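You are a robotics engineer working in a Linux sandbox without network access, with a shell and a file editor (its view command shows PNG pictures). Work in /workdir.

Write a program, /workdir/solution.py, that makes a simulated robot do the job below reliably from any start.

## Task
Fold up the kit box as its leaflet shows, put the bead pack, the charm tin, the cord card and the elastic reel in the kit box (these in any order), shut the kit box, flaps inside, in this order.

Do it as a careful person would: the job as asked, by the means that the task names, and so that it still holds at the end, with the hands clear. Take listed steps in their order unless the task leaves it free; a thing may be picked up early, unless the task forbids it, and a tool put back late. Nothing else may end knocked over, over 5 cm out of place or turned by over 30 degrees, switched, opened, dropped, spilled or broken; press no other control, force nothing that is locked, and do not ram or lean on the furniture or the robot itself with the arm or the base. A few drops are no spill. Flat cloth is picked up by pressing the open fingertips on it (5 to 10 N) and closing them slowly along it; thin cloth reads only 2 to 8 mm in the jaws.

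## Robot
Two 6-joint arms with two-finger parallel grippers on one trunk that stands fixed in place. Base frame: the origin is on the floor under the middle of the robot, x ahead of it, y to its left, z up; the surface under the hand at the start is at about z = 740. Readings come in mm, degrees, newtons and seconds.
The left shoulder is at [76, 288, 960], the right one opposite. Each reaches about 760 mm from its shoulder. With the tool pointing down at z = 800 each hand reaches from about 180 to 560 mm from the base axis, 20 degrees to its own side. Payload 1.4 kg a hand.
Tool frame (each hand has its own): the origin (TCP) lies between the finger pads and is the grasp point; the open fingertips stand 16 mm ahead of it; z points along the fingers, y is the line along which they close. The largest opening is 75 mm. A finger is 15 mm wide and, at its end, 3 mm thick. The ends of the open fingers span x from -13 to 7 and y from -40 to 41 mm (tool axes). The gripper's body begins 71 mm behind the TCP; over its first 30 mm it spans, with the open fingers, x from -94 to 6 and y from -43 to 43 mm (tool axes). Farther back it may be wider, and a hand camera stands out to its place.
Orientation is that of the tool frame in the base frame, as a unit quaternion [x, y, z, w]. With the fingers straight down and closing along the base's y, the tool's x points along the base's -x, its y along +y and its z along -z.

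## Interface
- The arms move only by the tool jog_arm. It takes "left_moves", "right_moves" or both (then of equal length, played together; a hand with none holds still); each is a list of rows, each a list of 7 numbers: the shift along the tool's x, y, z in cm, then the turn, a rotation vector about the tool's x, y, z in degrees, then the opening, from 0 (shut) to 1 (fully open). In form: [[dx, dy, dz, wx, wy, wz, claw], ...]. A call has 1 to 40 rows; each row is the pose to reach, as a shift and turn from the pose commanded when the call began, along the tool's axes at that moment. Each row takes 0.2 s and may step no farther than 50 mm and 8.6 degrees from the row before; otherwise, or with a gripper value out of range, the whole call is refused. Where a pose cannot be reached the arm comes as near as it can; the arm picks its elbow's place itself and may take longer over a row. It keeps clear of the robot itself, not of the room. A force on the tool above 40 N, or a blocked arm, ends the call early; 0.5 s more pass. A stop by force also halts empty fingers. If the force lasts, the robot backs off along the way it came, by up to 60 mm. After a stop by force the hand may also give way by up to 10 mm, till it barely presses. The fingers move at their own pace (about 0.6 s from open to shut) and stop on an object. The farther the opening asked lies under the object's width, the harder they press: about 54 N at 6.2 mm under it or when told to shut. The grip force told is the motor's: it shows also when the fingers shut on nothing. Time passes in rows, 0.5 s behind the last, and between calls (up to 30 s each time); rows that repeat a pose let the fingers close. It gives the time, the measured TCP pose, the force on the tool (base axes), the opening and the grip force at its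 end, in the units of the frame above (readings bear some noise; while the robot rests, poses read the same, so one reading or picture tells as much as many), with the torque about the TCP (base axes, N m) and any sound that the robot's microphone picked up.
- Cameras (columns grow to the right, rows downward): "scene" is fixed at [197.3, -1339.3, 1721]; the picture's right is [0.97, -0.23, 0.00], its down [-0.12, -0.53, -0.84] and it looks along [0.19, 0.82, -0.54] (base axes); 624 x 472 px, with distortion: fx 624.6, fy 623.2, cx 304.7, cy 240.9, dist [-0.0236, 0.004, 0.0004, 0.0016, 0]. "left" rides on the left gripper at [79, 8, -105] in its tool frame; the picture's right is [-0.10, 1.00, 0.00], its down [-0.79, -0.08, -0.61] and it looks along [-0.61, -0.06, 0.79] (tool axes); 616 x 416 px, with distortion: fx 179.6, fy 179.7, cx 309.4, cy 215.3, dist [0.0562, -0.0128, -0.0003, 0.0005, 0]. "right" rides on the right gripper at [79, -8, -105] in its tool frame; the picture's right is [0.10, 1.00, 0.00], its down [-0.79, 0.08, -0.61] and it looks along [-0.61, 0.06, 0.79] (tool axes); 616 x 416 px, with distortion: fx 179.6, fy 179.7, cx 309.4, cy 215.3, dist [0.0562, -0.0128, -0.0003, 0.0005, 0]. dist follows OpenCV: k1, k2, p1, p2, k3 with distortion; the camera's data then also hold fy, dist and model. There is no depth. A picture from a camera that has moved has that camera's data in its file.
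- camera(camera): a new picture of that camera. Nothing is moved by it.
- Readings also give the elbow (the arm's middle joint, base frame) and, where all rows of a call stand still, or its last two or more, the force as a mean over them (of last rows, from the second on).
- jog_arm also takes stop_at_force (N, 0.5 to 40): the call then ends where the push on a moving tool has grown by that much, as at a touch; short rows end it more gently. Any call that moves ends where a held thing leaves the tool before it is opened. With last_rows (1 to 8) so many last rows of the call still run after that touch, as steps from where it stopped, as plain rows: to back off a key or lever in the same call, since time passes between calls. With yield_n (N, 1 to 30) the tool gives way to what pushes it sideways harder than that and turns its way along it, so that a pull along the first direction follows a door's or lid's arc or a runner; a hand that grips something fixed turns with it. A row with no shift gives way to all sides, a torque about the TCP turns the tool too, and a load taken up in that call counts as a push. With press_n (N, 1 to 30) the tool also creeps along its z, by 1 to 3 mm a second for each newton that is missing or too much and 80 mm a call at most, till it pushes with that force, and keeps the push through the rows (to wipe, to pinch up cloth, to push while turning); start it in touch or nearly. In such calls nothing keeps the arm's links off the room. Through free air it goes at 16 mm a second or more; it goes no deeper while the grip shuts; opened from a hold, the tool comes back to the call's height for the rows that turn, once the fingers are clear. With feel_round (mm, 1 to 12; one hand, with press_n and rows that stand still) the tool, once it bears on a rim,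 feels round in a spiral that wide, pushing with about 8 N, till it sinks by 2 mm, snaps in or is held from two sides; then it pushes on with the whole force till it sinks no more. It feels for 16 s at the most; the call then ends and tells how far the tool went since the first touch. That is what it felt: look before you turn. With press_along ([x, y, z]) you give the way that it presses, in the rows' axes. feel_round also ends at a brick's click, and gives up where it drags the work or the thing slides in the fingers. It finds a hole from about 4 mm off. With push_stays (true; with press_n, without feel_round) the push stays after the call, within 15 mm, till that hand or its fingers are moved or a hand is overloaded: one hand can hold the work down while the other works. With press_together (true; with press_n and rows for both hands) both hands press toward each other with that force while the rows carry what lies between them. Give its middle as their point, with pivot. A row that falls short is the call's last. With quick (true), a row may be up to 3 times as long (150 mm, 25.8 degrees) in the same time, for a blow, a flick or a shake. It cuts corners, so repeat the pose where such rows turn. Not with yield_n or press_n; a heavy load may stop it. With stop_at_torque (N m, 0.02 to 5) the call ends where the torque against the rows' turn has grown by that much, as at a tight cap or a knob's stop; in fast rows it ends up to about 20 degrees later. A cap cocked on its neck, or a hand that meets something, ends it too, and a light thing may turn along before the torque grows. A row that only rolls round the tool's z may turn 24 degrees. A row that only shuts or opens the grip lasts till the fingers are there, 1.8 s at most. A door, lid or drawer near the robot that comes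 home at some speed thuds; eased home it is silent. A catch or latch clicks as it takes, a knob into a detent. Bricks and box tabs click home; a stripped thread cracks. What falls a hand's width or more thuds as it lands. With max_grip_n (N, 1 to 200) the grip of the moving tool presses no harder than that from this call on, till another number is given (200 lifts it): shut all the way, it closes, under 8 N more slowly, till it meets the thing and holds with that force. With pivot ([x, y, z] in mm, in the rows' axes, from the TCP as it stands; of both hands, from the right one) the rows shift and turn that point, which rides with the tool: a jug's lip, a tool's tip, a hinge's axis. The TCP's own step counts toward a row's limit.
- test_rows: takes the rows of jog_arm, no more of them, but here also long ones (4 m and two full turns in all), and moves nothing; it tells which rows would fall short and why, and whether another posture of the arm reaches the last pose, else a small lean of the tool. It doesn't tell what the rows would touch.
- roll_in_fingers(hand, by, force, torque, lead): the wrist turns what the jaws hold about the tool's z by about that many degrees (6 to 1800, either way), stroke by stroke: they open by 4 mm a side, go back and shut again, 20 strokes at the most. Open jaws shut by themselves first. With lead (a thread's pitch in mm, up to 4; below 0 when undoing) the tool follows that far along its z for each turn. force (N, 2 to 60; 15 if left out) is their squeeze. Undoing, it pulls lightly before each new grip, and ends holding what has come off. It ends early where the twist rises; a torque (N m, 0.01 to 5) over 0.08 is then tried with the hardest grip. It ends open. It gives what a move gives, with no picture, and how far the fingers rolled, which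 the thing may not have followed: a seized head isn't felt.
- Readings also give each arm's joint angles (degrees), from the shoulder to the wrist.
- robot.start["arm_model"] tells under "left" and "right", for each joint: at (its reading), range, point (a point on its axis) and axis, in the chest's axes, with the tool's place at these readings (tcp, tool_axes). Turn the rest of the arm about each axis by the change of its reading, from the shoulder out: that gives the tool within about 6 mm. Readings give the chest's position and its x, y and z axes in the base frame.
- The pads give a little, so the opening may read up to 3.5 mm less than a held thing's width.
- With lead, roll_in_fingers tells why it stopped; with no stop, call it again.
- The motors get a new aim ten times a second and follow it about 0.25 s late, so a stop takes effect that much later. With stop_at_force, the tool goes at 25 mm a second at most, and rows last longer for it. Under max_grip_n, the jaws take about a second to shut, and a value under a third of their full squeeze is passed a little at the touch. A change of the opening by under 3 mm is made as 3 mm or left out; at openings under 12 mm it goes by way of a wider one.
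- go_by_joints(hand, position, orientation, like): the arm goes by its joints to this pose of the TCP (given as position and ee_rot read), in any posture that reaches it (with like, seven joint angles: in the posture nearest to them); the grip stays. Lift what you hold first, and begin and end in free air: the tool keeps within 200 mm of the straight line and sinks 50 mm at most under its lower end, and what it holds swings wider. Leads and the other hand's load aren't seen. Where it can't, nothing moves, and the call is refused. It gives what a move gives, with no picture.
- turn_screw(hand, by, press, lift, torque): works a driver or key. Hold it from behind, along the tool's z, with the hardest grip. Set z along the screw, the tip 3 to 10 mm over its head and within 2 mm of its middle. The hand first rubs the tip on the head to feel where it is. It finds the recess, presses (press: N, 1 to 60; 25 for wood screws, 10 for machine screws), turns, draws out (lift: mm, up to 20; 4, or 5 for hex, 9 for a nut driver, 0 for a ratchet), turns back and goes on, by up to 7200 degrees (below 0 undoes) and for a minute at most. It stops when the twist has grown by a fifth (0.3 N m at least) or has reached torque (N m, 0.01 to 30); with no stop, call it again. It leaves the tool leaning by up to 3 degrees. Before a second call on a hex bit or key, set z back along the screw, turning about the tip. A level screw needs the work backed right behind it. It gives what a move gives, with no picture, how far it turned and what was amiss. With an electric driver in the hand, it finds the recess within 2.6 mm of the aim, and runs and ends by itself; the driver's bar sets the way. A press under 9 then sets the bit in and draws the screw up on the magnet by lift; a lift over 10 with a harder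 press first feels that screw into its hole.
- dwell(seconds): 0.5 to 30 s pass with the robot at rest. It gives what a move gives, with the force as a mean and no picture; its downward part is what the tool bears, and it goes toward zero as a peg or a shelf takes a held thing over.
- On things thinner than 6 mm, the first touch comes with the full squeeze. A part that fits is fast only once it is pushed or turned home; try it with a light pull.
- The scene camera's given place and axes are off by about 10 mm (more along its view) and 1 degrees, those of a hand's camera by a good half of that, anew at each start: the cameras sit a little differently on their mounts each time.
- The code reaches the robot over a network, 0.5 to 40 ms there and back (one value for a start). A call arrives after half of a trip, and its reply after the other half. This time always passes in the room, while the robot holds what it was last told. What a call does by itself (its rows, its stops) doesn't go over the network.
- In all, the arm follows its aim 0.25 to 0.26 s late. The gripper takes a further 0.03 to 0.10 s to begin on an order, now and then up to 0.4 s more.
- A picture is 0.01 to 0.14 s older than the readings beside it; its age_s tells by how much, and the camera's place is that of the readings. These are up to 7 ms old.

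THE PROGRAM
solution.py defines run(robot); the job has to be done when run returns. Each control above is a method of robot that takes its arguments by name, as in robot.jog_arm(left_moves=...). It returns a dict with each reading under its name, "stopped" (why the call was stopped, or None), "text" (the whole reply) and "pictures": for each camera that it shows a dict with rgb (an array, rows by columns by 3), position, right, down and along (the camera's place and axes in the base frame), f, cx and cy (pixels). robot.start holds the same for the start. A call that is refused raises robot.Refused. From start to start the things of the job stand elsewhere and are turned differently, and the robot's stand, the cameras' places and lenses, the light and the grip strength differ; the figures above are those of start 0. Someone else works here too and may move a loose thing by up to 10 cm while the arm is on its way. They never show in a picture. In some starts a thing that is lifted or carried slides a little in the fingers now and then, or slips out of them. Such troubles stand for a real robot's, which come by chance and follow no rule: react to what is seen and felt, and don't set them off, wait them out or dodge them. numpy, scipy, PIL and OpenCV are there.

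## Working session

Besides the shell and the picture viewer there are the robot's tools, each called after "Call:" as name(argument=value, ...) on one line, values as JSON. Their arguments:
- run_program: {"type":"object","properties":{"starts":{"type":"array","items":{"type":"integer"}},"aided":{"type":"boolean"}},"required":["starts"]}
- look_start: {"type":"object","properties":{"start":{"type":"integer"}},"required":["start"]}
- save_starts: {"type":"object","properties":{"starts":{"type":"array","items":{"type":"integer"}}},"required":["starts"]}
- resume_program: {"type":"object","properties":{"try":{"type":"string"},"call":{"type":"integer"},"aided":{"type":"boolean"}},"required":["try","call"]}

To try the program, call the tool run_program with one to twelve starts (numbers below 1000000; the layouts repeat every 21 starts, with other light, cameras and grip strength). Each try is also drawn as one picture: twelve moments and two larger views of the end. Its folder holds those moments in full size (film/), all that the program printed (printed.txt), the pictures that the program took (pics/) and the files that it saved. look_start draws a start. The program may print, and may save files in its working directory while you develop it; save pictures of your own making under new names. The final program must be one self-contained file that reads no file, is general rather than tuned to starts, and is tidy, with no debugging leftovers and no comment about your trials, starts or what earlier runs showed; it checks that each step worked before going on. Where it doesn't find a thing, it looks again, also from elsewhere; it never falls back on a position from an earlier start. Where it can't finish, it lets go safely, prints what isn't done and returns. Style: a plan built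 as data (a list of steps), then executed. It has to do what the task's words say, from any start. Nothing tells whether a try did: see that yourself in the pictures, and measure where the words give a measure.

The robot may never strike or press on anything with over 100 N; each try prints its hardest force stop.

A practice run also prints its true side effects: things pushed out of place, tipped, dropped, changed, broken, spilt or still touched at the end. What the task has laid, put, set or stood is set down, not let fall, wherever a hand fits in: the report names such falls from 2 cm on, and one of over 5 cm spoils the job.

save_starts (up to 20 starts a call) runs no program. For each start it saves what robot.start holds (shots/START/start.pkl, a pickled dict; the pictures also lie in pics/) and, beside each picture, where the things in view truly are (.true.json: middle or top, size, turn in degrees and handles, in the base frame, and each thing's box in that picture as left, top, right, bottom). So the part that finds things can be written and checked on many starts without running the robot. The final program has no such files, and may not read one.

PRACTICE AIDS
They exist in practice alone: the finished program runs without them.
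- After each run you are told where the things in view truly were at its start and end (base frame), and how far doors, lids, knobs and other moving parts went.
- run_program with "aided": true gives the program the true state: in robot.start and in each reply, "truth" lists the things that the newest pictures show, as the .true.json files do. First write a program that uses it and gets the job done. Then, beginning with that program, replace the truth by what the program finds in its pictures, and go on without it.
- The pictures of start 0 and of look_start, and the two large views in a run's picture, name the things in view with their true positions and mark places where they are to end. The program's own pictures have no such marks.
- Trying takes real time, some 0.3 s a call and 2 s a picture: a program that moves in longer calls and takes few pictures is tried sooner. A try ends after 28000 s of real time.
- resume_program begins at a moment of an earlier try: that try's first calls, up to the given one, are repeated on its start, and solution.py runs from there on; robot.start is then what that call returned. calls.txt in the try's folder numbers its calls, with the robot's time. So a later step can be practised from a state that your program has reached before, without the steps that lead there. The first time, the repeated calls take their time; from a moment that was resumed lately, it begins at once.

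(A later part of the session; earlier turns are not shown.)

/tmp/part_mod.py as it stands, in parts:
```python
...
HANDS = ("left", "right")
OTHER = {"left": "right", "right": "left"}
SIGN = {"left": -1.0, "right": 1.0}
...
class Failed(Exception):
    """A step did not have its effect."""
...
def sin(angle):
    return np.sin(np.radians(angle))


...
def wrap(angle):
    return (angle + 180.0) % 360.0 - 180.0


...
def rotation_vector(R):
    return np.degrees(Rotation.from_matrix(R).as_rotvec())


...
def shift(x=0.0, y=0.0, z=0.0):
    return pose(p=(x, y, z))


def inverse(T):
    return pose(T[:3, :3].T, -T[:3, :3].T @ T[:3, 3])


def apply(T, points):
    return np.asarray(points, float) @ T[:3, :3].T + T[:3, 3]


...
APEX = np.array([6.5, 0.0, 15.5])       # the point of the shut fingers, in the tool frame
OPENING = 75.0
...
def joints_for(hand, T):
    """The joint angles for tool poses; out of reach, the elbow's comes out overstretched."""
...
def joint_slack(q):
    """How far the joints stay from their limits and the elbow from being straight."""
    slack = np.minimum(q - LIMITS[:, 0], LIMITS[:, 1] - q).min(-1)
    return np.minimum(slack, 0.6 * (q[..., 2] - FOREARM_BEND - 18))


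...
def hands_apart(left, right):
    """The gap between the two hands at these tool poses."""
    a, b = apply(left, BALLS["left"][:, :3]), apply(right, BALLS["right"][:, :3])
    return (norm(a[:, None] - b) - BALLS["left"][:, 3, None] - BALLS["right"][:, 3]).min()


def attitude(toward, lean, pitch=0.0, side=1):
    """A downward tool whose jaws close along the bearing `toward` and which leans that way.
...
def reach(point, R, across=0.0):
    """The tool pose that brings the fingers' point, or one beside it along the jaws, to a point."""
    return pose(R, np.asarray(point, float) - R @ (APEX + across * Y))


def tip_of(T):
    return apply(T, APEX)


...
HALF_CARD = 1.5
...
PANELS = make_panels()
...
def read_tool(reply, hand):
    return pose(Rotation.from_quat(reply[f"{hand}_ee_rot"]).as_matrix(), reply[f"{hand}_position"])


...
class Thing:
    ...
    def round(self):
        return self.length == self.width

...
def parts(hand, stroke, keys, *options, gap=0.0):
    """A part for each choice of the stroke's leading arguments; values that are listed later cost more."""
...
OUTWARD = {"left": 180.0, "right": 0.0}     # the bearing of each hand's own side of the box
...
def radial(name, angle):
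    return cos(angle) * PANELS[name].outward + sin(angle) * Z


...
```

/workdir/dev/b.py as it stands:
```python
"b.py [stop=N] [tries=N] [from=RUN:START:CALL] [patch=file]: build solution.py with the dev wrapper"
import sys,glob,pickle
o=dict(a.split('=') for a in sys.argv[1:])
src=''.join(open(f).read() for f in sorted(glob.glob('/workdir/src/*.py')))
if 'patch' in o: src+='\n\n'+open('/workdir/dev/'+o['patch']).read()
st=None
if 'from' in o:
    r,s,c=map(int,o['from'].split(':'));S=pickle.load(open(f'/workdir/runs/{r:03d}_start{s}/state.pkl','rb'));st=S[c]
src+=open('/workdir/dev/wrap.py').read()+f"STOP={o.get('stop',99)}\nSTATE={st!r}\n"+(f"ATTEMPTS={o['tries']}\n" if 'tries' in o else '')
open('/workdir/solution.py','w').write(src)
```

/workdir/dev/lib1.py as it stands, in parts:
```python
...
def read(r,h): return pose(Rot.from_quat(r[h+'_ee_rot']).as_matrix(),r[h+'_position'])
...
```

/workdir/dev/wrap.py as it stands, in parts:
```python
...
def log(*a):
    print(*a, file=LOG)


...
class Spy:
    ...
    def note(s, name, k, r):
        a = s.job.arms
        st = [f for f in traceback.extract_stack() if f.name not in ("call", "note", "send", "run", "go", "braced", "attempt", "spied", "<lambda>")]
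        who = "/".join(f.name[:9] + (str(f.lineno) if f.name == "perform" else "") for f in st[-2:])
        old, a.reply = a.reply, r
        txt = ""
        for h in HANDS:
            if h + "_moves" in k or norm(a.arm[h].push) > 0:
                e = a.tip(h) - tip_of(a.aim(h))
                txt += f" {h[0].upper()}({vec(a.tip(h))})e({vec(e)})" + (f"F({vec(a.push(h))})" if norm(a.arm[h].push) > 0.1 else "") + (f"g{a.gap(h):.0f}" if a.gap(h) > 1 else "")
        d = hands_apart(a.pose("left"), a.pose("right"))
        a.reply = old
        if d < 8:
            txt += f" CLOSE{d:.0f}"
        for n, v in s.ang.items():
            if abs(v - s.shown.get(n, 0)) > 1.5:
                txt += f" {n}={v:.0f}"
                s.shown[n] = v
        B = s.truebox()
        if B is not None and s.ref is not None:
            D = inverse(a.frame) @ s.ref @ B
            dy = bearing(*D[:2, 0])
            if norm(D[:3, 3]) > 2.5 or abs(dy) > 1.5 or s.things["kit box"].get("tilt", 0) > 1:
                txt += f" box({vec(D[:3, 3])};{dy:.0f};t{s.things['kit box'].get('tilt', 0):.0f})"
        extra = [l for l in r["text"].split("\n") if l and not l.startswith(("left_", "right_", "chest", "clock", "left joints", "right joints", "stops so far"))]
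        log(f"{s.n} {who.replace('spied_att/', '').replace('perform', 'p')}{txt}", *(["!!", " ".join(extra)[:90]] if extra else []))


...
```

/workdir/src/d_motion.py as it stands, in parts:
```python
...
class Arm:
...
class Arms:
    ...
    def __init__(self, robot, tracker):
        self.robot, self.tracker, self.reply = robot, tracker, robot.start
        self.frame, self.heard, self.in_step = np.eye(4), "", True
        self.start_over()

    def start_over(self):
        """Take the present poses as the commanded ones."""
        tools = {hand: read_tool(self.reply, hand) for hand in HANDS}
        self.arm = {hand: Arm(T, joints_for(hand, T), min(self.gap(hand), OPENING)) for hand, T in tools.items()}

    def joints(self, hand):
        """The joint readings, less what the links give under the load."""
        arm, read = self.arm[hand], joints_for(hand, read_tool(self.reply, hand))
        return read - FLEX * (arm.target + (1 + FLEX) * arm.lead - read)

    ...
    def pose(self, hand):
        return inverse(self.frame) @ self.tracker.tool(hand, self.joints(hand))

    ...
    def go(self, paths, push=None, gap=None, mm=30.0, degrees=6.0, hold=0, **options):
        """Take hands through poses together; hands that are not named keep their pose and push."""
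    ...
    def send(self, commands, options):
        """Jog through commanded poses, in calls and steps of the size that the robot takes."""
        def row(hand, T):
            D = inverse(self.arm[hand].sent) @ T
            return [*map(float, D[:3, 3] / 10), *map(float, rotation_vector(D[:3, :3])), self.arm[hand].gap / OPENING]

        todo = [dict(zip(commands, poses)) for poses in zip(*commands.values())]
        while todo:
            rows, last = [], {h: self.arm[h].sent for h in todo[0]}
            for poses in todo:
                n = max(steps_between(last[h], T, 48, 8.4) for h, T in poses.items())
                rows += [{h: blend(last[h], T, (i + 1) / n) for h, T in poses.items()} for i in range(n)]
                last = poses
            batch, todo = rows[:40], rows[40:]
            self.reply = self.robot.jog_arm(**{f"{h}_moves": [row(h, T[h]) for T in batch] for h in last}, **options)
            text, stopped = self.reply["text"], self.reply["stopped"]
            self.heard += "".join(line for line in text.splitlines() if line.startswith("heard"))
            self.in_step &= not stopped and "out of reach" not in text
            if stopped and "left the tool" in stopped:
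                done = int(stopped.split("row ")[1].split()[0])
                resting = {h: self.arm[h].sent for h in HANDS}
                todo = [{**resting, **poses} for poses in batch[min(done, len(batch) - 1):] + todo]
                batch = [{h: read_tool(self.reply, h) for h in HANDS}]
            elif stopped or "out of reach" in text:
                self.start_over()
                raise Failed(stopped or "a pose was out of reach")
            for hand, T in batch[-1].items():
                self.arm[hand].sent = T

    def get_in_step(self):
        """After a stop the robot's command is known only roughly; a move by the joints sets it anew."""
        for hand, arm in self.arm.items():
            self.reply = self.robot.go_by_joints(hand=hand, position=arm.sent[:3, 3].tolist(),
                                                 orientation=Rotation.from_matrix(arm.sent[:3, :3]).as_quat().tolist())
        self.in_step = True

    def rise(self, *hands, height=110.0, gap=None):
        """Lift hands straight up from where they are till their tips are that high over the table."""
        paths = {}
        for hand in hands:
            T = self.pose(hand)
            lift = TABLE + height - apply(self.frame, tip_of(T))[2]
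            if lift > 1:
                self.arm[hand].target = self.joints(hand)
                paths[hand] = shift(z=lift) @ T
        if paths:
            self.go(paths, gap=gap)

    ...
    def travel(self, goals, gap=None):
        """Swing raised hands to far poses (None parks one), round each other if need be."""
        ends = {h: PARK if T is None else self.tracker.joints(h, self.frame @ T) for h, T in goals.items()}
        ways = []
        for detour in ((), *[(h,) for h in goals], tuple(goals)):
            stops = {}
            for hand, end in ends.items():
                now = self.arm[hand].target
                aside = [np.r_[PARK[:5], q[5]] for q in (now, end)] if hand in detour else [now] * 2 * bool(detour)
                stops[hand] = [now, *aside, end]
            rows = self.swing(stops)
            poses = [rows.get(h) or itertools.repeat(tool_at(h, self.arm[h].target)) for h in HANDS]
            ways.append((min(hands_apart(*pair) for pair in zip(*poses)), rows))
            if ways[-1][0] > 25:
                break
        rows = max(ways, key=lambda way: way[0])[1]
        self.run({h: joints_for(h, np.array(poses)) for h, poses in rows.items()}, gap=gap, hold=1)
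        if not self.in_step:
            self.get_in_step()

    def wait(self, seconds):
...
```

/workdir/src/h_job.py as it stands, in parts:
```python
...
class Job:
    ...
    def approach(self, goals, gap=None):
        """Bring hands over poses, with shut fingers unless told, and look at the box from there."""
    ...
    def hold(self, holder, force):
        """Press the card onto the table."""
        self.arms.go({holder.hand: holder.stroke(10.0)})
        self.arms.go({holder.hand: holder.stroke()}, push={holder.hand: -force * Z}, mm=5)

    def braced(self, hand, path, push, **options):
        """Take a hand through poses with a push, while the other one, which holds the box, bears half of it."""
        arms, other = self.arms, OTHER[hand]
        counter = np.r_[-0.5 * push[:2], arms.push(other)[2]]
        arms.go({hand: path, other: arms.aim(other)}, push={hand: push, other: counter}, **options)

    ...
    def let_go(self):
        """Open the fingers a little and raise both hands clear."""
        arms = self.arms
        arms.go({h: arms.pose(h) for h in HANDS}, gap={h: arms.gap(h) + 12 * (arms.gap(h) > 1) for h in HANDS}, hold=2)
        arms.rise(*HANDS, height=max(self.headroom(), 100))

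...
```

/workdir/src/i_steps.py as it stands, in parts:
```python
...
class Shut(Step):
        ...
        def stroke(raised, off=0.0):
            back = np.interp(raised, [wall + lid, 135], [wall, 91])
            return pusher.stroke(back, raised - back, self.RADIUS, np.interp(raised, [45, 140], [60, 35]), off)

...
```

```bash
cd /workdir && python3 - <<'EOF'
p='src/d_motion.py';s=open(p).read()
a=s.index("    def get_in_step(");b=s.index("    def rise(")
s=s[:a]+'''    def get_in_step(self):
        """After a stop the robot's command is known only roughly; a move by the joints sets it anew."""
        for hand in HANDS:
            self.arm[hand].sent = read_tool(self.reply, hand)
            try:
                self.reply = self.robot.go_by_joints(
                    hand=hand, position=list(self.reply[f"{hand}_position"]),
                    orientation=list(self.reply[f"{hand}_ee_rot"]), like=list(self.reply[f"{hand}_joint angles"]))
            except self.robot.Refused as refusal:
                print(f"the {hand} arm is out of step: {refusal}")

'''+s[b:]
s=s.replace('''        self.frame, self.heard, self.in_step = np.eye(4), "", True
        self.start_over()

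    def start_over(self):
        """Take the present poses as the commanded ones."""
        tools = {hand: read_tool(self.reply, hand) for hand in HANDS}
        self.arm = {hand: Arm(T, joints_for(hand, T), min(self.gap(hand), OPENING)) for hand, T in tools.items()}
''','''        self.frame, self.heard = np.eye(4), ""
        self.arm = {hand: self.at_rest(hand, read_tool(self.reply, hand)) for hand in HANDS}

    def at_rest(self, hand, T):
        return Arm(T, joints_for(hand, T), min(self.gap(hand), OPENING))
''')
a=s.index("            self.in_step &= not stopped");b=s.index("    def get_in_step(")
s=s[:a]+'''            if stopped and "left the tool" in stopped:
                done = int(stopped.split("row ")[1].split()[0])
                resting = {h: self.arm[h].sent for h in HANDS}
                todo = [{**resting, **poses} for poses in batch[min(done, len(batch) - 1):] + todo]
                self.get_in_step()
            elif stopped or "out of reach" in text:
                self.get_in_step()
                self.arm = {hand: self.at_rest(hand, self.arm[hand].sent) for hand in HANDS}
                raise Failed(stopped or "a pose was out of reach")
            else:
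                for hand, T in batch[-1].items():
                    self.arm[hand].sent = T

'''+s[b:]
s=s.replace('''        if not self.in_step:
            self.get_in_step()
''','')
open(p,'w').write(s)
p='dev/wrap.py';s=open(p).read()
s=s.replace('" ".join(extra)[:90]','" ".join(extra).replace("out of reach, approached as far as the arm can","OOR")[:260]')
open(p,'w').write(s)
EOF
cat > dev/p4.py <<'EOF'
class Trial(Step):
    title = "trial"
    def __init__(self, hand): self.hand = hand
    def perform(self, job):
        arms, hand = job.arms, self.hand
        name = f"{hand} side"; P = PANELS[name]; w = P.width; out = P.outward; s = SIGN[hand]; o = OUTWARD[hand]
        side = 1 if hand == "left" else -1
        key = "LS" if s < 0 else "RS"
        def at(R, across, angle, radius, dz=0.0):
            return reach(P.hinge + radius * radial(name, angle) - HALF_CARD * radial(name, angle + 90) + dz * Z, R, across)
        V = [(f"backs{l}", attitude(o, l, 12, side), 0, 6, 0) for l in (-5, 5, 13, 22, 35)]
        V += [(f"pad{l}", attitude(o, l, 12, side), side * 37.5, 6, 75) for l in (3, 15)]
        V += [("backs13p2", attitude(o, 13, 2, side), 0, 6, 0), ("backs13p30", attitude(o, 13, 30, side), 0, 6, 0)]
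        holder = parts(OTHER[hand], pressing, [()], [(-s * 45, 0)], [o + 180], [32], [10], [-side])[0]
        first = True
        for tag, R, across, N, gap in V:
            if across and (R[:, 1] * across) @ out < 0: across = -across
            m = joint_slack(job.tracker.joints(hand, arms.frame @ at(R, across, 0, w + 13)))
            if m < 2:
                log("RES", hand, tag, "unreachable", round(m)); continue
            if first:
                job.approach({hand: at(R, across, 0, w + 13), holder.hand: holder.stroke()}); job.hold(holder, 20); first = False
            def point(): return apply(arms.pose(hand), APEX + across * Y)
            arms.go({hand: [at(R, across, 0, w + 13, 30), at(R, across, 0, w + 8, 6)]}, gap={hand: gap})
            arms.go({hand: at(R, across, 0, w + 7)}, push={hand: -2 * Z}, mm=4)
            job.braced(hand, at(R, across, 0, w + 1), -N * out - 2 * Z, mm=3)
            p0 = point(); res = []; a = 0
            for f in np.arange(-0.5, 6, 0.7):
                goal = shift(*(p0 - tip_of(at(R, 0, 0, w)))) @ at(R, across, a + 1, w)
                job.braced(hand, goal, f * radial(name, a + 90) - N * radial(name, a), mm=3, degrees=4)
                d = point() - p0; a = arms.robot.ang[key]
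                res.append(f"{a:.0f}({d[2] - 44 * sin(a):.1f})")
                if d @ out < -12 or a > 14.5: break
            log("RES", hand, tag, f"({p0 @ out:.1f},{p0[2]:.1f})", " ".join(res), "SLIP" if d @ out < -12 else "")
            job.braced(hand, at(R, across, 10, w + 14, 10), np.zeros(3))
        if not first:
            job.let_go()
            T = arms.arm[hand].sent; arms.get_in_step(); log("RES sync", arms.arm[hand].sent[:3, 3] - T[:3, 3])
            def row(hand, T):
                D = inverse(arms.arm[hand].sent) @ T
                return [*map(float, D[:3, 3] / 10), *map(float, rotation_vector(D[:3, :3])), 0]
            for gap in (60, 20, -20, -60, -100):
                L, Rr = reach((420, gap / 2, 830), attitude(90, -10, 12, -1)), reach((420, -gap / 2, 830), attitude(-90, 32, 12, 1))
                r = arms.robot.robot.test_rows(left_moves=[row("left", L)], right_moves=[row("right", Rr)])
                log("RES test", gap, round(hands_apart(L, Rr)), r["text"][:300].replace("\n", "|"))
PLAN = [Trial("left")]
def attempt(job, steps):
    try: steps[0].perform(job)
    except Failed: job.let_go()
EOF
python3 dev/b.py patch=p4.py
```

```text
(no output)
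```

Call:
run_program(starts=[19,1], aided=true)

```text
start 19: the program ran to its end; ended at 112 s after 123 calls; force stops 0; side effects: none; picture: runs/053_start19/film.png
truly, at the start (base frame, mm): kit box middle [462.0, 67.0, 741.0], turned -93.0 degrees; bead pack middle [333.0, -183.0, 754.0], turned -81.0 degrees; kit box inside top [464.0, 67.0, 743.0], turned -93.0 degrees; charm tin middle [402.0, -173.0, 754.0], turned -81.0 degrees; cord card middle [476.0, -162.0, 754.0], turned -81.0 degrees; elastic reel middle [550.0, -151.0, 754.0], turned -81.0 degrees; beige goods board middle [442.0, -167.0, 743.0], turned -81.0 degrees; kit box inner wall middle [327.0, 74.0, 741.0], turned to 0.0 degrees (shut 90.0, open 0.0); kit box wall top middle [351.0, 73.0, 741.0], turned to -0.0 degrees (shut 90.0, open 0.0); kit box front wall middle [376.0, 72.0, 741.0], turned to -0.0 degrees (shut 90.0, open 0.0); kit box right front ear middle [367.0, -46.0, 741.0], turned to -0.0 degrees (shut 90.0, open 0.0); kit box left front ear middle [381.0, 190.0, 741.0], turned to -0.0 degrees (shut 90.0, open 0.0); kit box right side middle [455.0, -51.0, 741.0], turned to 0.0 degrees (shut 90.0, open 0.0); kit box left side middle [469.0, 185.0, 741.0], turned to 0.0 degrees (shut 90.0, open 0.0); kit box right back ear middle [540.0, -56.0, 741.0], turned to 0.0 degrees (shut 90.0, open 0.0); kit box back wall middle [548.0, 62.0, 741.0], turned to -0.0 degrees (shut 90.0, open 0.0)
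truly, at the end (base frame, mm): kit box middle [462.0, 66.0, 742.0], turned -93.0 degrees; bead pack middle [333.0, -183.0, 754.0], turned -81.0 degrees; kit box inside top [464.0, 66.0, 743.0], turned -93.0 degrees; cord card middle [476.0, -162.0, 754.0], turned -81.0 degrees; elastic reel middle [550.0, -151.0, 754.0], turned -81.0 degrees; kit box left side middle [469.0, 184.0, 742.0], turned to 0.9 degrees (shut 90.0, open 0.0); kit box right side middle [455.0, -52.0, 742.0], turned to 0.0 degrees (shut 90.0, open 0.0); kit box front wall middle [376.0, 71.0, 742.0], turned to 0.0 degrees (shut 90.0, open 0.0); kit box left front ear middle [381.0, 189.0, 742.0], turned to 0.0 degrees (shut 90.0, open 0.0); kit box right front ear middle [367.0, -46.0, 742.0], turned to 0.0 degrees (shut 90.0, open 0.0); kit box left back ear middle [554.0, 179.0, 742.0], turned to 0.0 degrees (shut 90.0, open 0.0); kit box back wall middle [548.0, 61.0, 742.0], turned to 0.0 degrees (shut 90.0, open 0.0); kit box right back ear middle [540.0, -57.0, 742.0], turned to 0.0 degrees (shut 90.0, open 0.0); kit box wall top middle [351.0, 73.0, 742.0], turned to -0.0 degrees (shut 90.0, open 0.0); kit box inner wall middle [327.0, 74.0, 742.0], turned to -0.0 degrees (shut 90.0, open 0.0); beige goods board middle [442.0, -167.0, 743.0], turned -81.0 degrees
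truly, parts that move: kit box inner wall turns from 90 (shut) to 0 (open) degrees: 0 at the start, 0 to 0 on the way, -0 at the end; kit box wall top turns from 90 (shut) to 0 (open) degrees: -0 at the start, -0 to -0 on the way, -0 at the end; kit box front wall turns from 90 (shut) to 0 (open) degrees: -0 at the start, -0 to -0 on the way, 0 at the end; kit box right front ear turns from 90 (shut) to 0 (open) degrees: -0 at the start, -0 to -0 on the way, 0 at the end; kit box left front ear turns from 90 (shut) to 0 (open) degrees: -0 at the start, -0 to -0 on the way, 0 at the end; kit box right side turns from 90 (shut) to 0 (open) degrees: 0 at the start, 0 to 0 on the way, 0 at the end; kit box left side turns from 90 (shut) to 0 (open) degrees: 0 at the start, 0 to 11.4 on the way, 0.9 at the end; kit box right back ear turns from 90 (shut) to 0 (open) degrees: 0 at the start, 0 to 0 on the way, 0 at the end

start 1: the program ran to its end; ended at 116 s after 128 calls; force stops 0; side effects: none; picture: runs/053_start1/film.png
truly, at the start (base frame, mm): kit box middle [422.0, 62.0, 741.0], turned -123.0 degrees; bead pack middle [338.0, -139.0, 754.0], turned -127.0 degrees; kit box inside top [423.0, 61.0, 743.0], turned -123.0 degrees; charm tin middle [393.0, -182.0, 754.0], turned -127.0 degrees; cord card middle [453.0, -227.0, 754.0], turned -127.0 degrees; elastic reel middle [512.0, -273.0, 754.0], turned -127.0 degrees; kit box wall top middle [329.0, 122.0, 741.0], turned to -0.0 degrees (shut 90.0, open 0.0); kit box front wall middle [350.0, 108.0, 741.0], turned to -0.0 degrees (shut 90.0, open 0.0); kit box inner wall middle [308.0, 135.0, 741.0], turned to 0.0 degrees (shut 90.0, open 0.0); kit box right front ear middle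 [284.0, 10.0, 741.0], turned to -0.0 degrees (shut 90.0, open 0.0); beige goods board middle [425.0, -206.0, 743.0], turned -127.0 degrees; kit box right side middle [358.0, -37.0, 741.0], turned to 0.0 degrees (shut 90.0, open 0.0); kit box left front ear middle [412.0, 209.0, 741.0], turned to -0.0 degrees (shut 90.0, open 0.0); kit box left side middle [486.0, 161.0, 741.0], turned to 0.0 degrees (shut 90.0, open 0.0); kit box back wall middle [494.0, 16.0, 741.0], turned to -0.0 degrees (shut 90.0, open 0.0); kit box right back ear middle [430.0, -83.0, 741.0], turned to 0.0 degrees (shut 90.0, open 0.0)
truly, at the end (base frame, mm): kit box middle [423.0, 64.0, 742.0], turned -123.0 degrees; bead pack middle [338.0, -139.0, 754.0], turned -127.0 degrees; kit box inside top [424.0, 63.0, 743.0], turned -123.0 degrees; charm tin middle [393.0, -182.0, 754.0], turned -127.0 degrees; cord card middle [453.0, -227.0, 754.0], turned -127.0 degrees; elastic reel middle [512.0, -273.0, 754.0], turned -127.0 degrees; kit box left side middle [487.0, 163.0, 742.0], turned to 1.1 degrees (shut 90.0, open 0.0); kit box right side middle [359.0, -36.0, 742.0], turned to 0.0 degrees (shut 90.0, open 0.0); kit box left front ear middle [413.0, 211.0, 742.0], turned to 0.0 degrees (shut 90.0, open 0.0); kit box left back ear middle [558.0, 117.0, 742.0], turned to 0.0 degrees (shut 90.0, open 0.0); kit box front wall middle [351.0, 110.0, 742.0], turned to 0.0 degrees (shut 90.0, open 0.0); kit box right front ear middle [285.0, 12.0, 742.0], turned to 0.0 degrees (shut 90.0, open 0.0); kit box back wall middle [495.0, 18.0, 742.0], turned to -0.0 degrees (shut 90.0, open 0.0); kit box right back ear middle [431.0, -81.0, 742.0], turned to 0.0 degrees (shut 90.0, open 0.0);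 kit box wall top middle [330.0, 124.0, 742.0], turned to -0.0 degrees (shut 90.0, open 0.0); kit box inner wall middle [309.0, 137.0, 742.0], turned to -0.0 degrees (shut 90.0, open 0.0)
truly, parts that move: kit box wall top turns from 90 (shut) to 0 (open) degrees: -0 at the start, -0 to -0 on the way, -0 at the end; kit box front wall turns from 90 (shut) to 0 (open) degrees: -0 at the start, -0 to -0 on the way, 0 at the end; kit box inner wall turns from 90 (shut) to 0 (open) degrees: 0 at the start, 0 to 0 on the way, -0 at the end; kit box right front ear turns from 90 (shut) to 0 (open) degrees: -0 at the start, -0 to -0 on the way, 0 at the end; kit box right side turns from 90 (shut) to 0 (open) degrees: 0 at the start, 0 to 0 on the way, 0 at the end; kit box left front ear turns from 90 (shut) to 0 (open) degrees: -0 at the start, -0 to -0 on the way, 0 at the end; kit box left side turns from 90 (shut) to 0 (open) degrees: 0 at the start, 0 to 15.3 on the way, 1.1 at the end; kit box back wall turns from 90 (shut) to 0 (open) degrees: -0 at the start, -0 to -0 on the way, -0 at the end
```

```bash
cd /workdir; for s in 19 1; do echo "#### $s"; grep "RES\|FAILED\|!!\|Error" runs/053_start$s/log.txt | sed 's/-0\.0/0/g; s/RES //' | cut -c1-330; done
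```

```text
#### 19
left backs-5 (137.8,2.4) 0(0.7) 1(1.0) 2(1.1) 3(0.6) 5(0.5) 8(0.7) 11(0.3) 0(18.7) SLIP
left backs5 (137.0,2.3) -0(0.9) 0(0.7) 0(0.6) 0(0.6) 3(0.7) 5(0.5) 8(0.8) 0(22.4) SLIP
left backs13 (136.7,2.7) -0(0.5) 0(0.5) 0(0.2) 2(0.7) 4(0.7) 1(10.9) SLIP
left backs22 (136.6,3.1) 0(0.4) 0(0.6) 1(0.4) 2(0.6) 1(14.0) SLIP
left backs35 (135.7,5.1) -0(4.7) SLIP
left pad3 (134.3,2.5) 0(0.4) 2(0.8) 2(0.8) 3(0.7) 4(0.4) 5(0.6) 8(0.4) 11(0.7) 0(24.4) SLIP
left pad15 (134.6,2.9) -0(1.2) -0(0.8) 0(0.8) 0(0.8) 1(0.8) 3(0.6) 5(0.7) 10(0.2) 0(26.5) SLIP
left backs13p2 (136.8,2.7) 0(1.2) 0(1.0) 0(1.0) 0(1.0) 3(1.2) 7(1.0) 0(20.6) SLIP
left backs13p30 (136.8,2.5) -0(0.7) 0(0.4) 0(0.6) 2(0.7) 3(0.3) 1(10.2) SLIP
sync [-3. -2. -6.]
test 60 7 left hand would fall short: row 1 (row 1: joint 6 at its end (1 is at the shoulder); short by 30.0 mm and 28.0 degrees; no clear posture reaches the last pose from here)|right hand would fall short: row 1 (row 1: joint 6 at its end (1 is at the shoulder); short by 14.0 mm and 35.0 degrees; no clear 
test 20 -33 left hand would fall short: row 1 (row 1: the arm would meet the other arm; short by 46.0 mm and 36.0 degrees; no clear posture reaches the last pose from here)|right hand would fall short: row 1 (row 1: joint 6 at its end (1 is at the shoulder); short by 10.0 mm and 33.0 degrees; no clear posture r
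test -20 -37 left hand would fall short: row 1 (row 1: the arm would meet the other arm; short by 69.0 mm and 50.0 degrees; no clear posture reaches the last pose from here)|right hand would fall short: row 1 (row 1: joint 6 at its end (1 is at the shoulder); short by 7.0 mm and 31.0 degrees; no clear posture re
test -60 -60 left hand would fall short: row 1 (row 1: the arm would meet the other arm; short by 92.0 mm and 62.0 degrees; no clear posture reaches the last pose from here)|right hand would fall short: row 1 (row 1: joint 6 at its end (1 is at the shoulder); short by 5.0 mm and 28.0 degrees; no clear posture re
test -100 -43 left hand would fall short: row 1 (row 1: the arm would meet the other arm; short by 115.0 mm and 72.0 degrees; no clear posture reaches the last pose from here)|right hand would fall short: row 1 (row 1: the arm would meet the other arm; short by 16.0 mm and 58.0 degrees; no clear posture reaches t
#### 1
left backs-5 (140.7,1.4) -0(0.1) -0(-0.2) 0(-0.3) 1(-0.3) 4(0.1) 7(-0.2) 9(-0.1) 12(-0.4) 0(16.6) SLIP
left backs5 (138.8,1.5) -0(0) -0(0.0) 1(0.1) 3(0.1) 5(-0.1) 7(-0.1) 10(0.6) -0(19.2) SLIP
left backs13 (138.4,2.2) -0(-0.2) 0(-0.5) 0(-0.5) 1(-0.6) 4(-0.6) 8(-0.5) 0(15.7) SLIP
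left backs22 (139.0,2.7) 0(-0.5) 0(-0.7) 1(-0.6) 2(-0.3) 1(11.4) SLIP
left backs35 (138.9,3.2) 1(-1.3) 2(-0.7) 2(-1.2) 1(15.0) SLIP
left pad3 (137.8,1.6) 1(-0.4) 1(-0.6) 2(-0.8) 4(-1.3) 6(-1.3) 9(-1.0) 12(-1.0) 15(-1.1) 
left pad15 (137.8,2.2) 0(0) 0(-0.2) 0(-0.2) 2(0) 3(-0.1) 6(-0.2) 11(-0.3) 14(-0.1) 0(21.6) SLIP
left backs13p2 (140.2,2.3) 0(0.1) 0(0.0) 1(-0.2) 2(0) 6(0) 9(-0.1) 1(17.7) SLIP
left backs13p30 (139.7,2.1) 1(-0.7) 1(-0.8) 2(-0.8) 4(-0.7) 7(-0.9) 8(-0.2) 1(15.3) SLIP
sync [-5. -3. -9.]
test 60 7 left hand would fall short: row 1 (row 1: joint 6 at its end (1 is at the shoulder); short by 35.0 mm and 29.0 degrees; no clear posture reaches the last pose from here)|right hand would fall short: row 1 (row 1: joint 6 at its end (1 is at the shoulder); short by 47.0 mm and 104.0 degrees; no clear
test 20 -33 left hand would fall short: row 1 (row 1: the arm would meet the other arm; short by 40.0 mm and 29.0 degrees; no clear posture reaches the last pose from here)|right hand would fall short: row 1 (row 1: joint 6 at its end (1 is at the shoulder); short by 35.0 mm and 105.0 degrees; no clear posture 
test -20 -37 left hand would fall short: row 1 (row 1: the arm would meet the other arm; short by 56.0 mm and 39.0 degrees; no clear posture reaches the last pose from here)|right hand would fall short: row 1 (row 1: joint 6 at its end (1 is at the shoulder); short by 24.0 mm and 105.0 degrees; no clear posture 
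test -60 -60 left hand would fall short: row 1 (row 1: the arm would meet the other arm; short by 78.0 mm and 48.0 degrees; no clear posture reaches the last pose from here)|right hand would fall short: row 1 (row 1: joint 6 at its end (1 is at the shoulder); short by 21.0 mm and 106.0 degrees; no clear posture 
test -100 -43 left hand would fall short: row 1 (row 1: the arm would meet the other arm; short by 95.0 mm and 55.0 degrees; no clear posture reaches the last pose from here)|right hand would fall short: row 1 (row 1: joint 6 at its end (1 is at the shoulder); short by 25.0 mm and 107.0 degrees; no clear posture 
```

```bash
cd /workdir && ls && wc -l src/*.py
```

```text
dev
log.txt
pics
runs
shots
solution.py
src
start0
v
  215 src/a_geometry.py
  123 src/b_card.py
  353 src/c_vision.py
  193 src/d_motion.py
  122 src/e_scene.py
  133 src/f_planner.py
  105 src/g_strokes.py
  224 src/h_job.py
  408 src/i_steps.py
 1876 total
```

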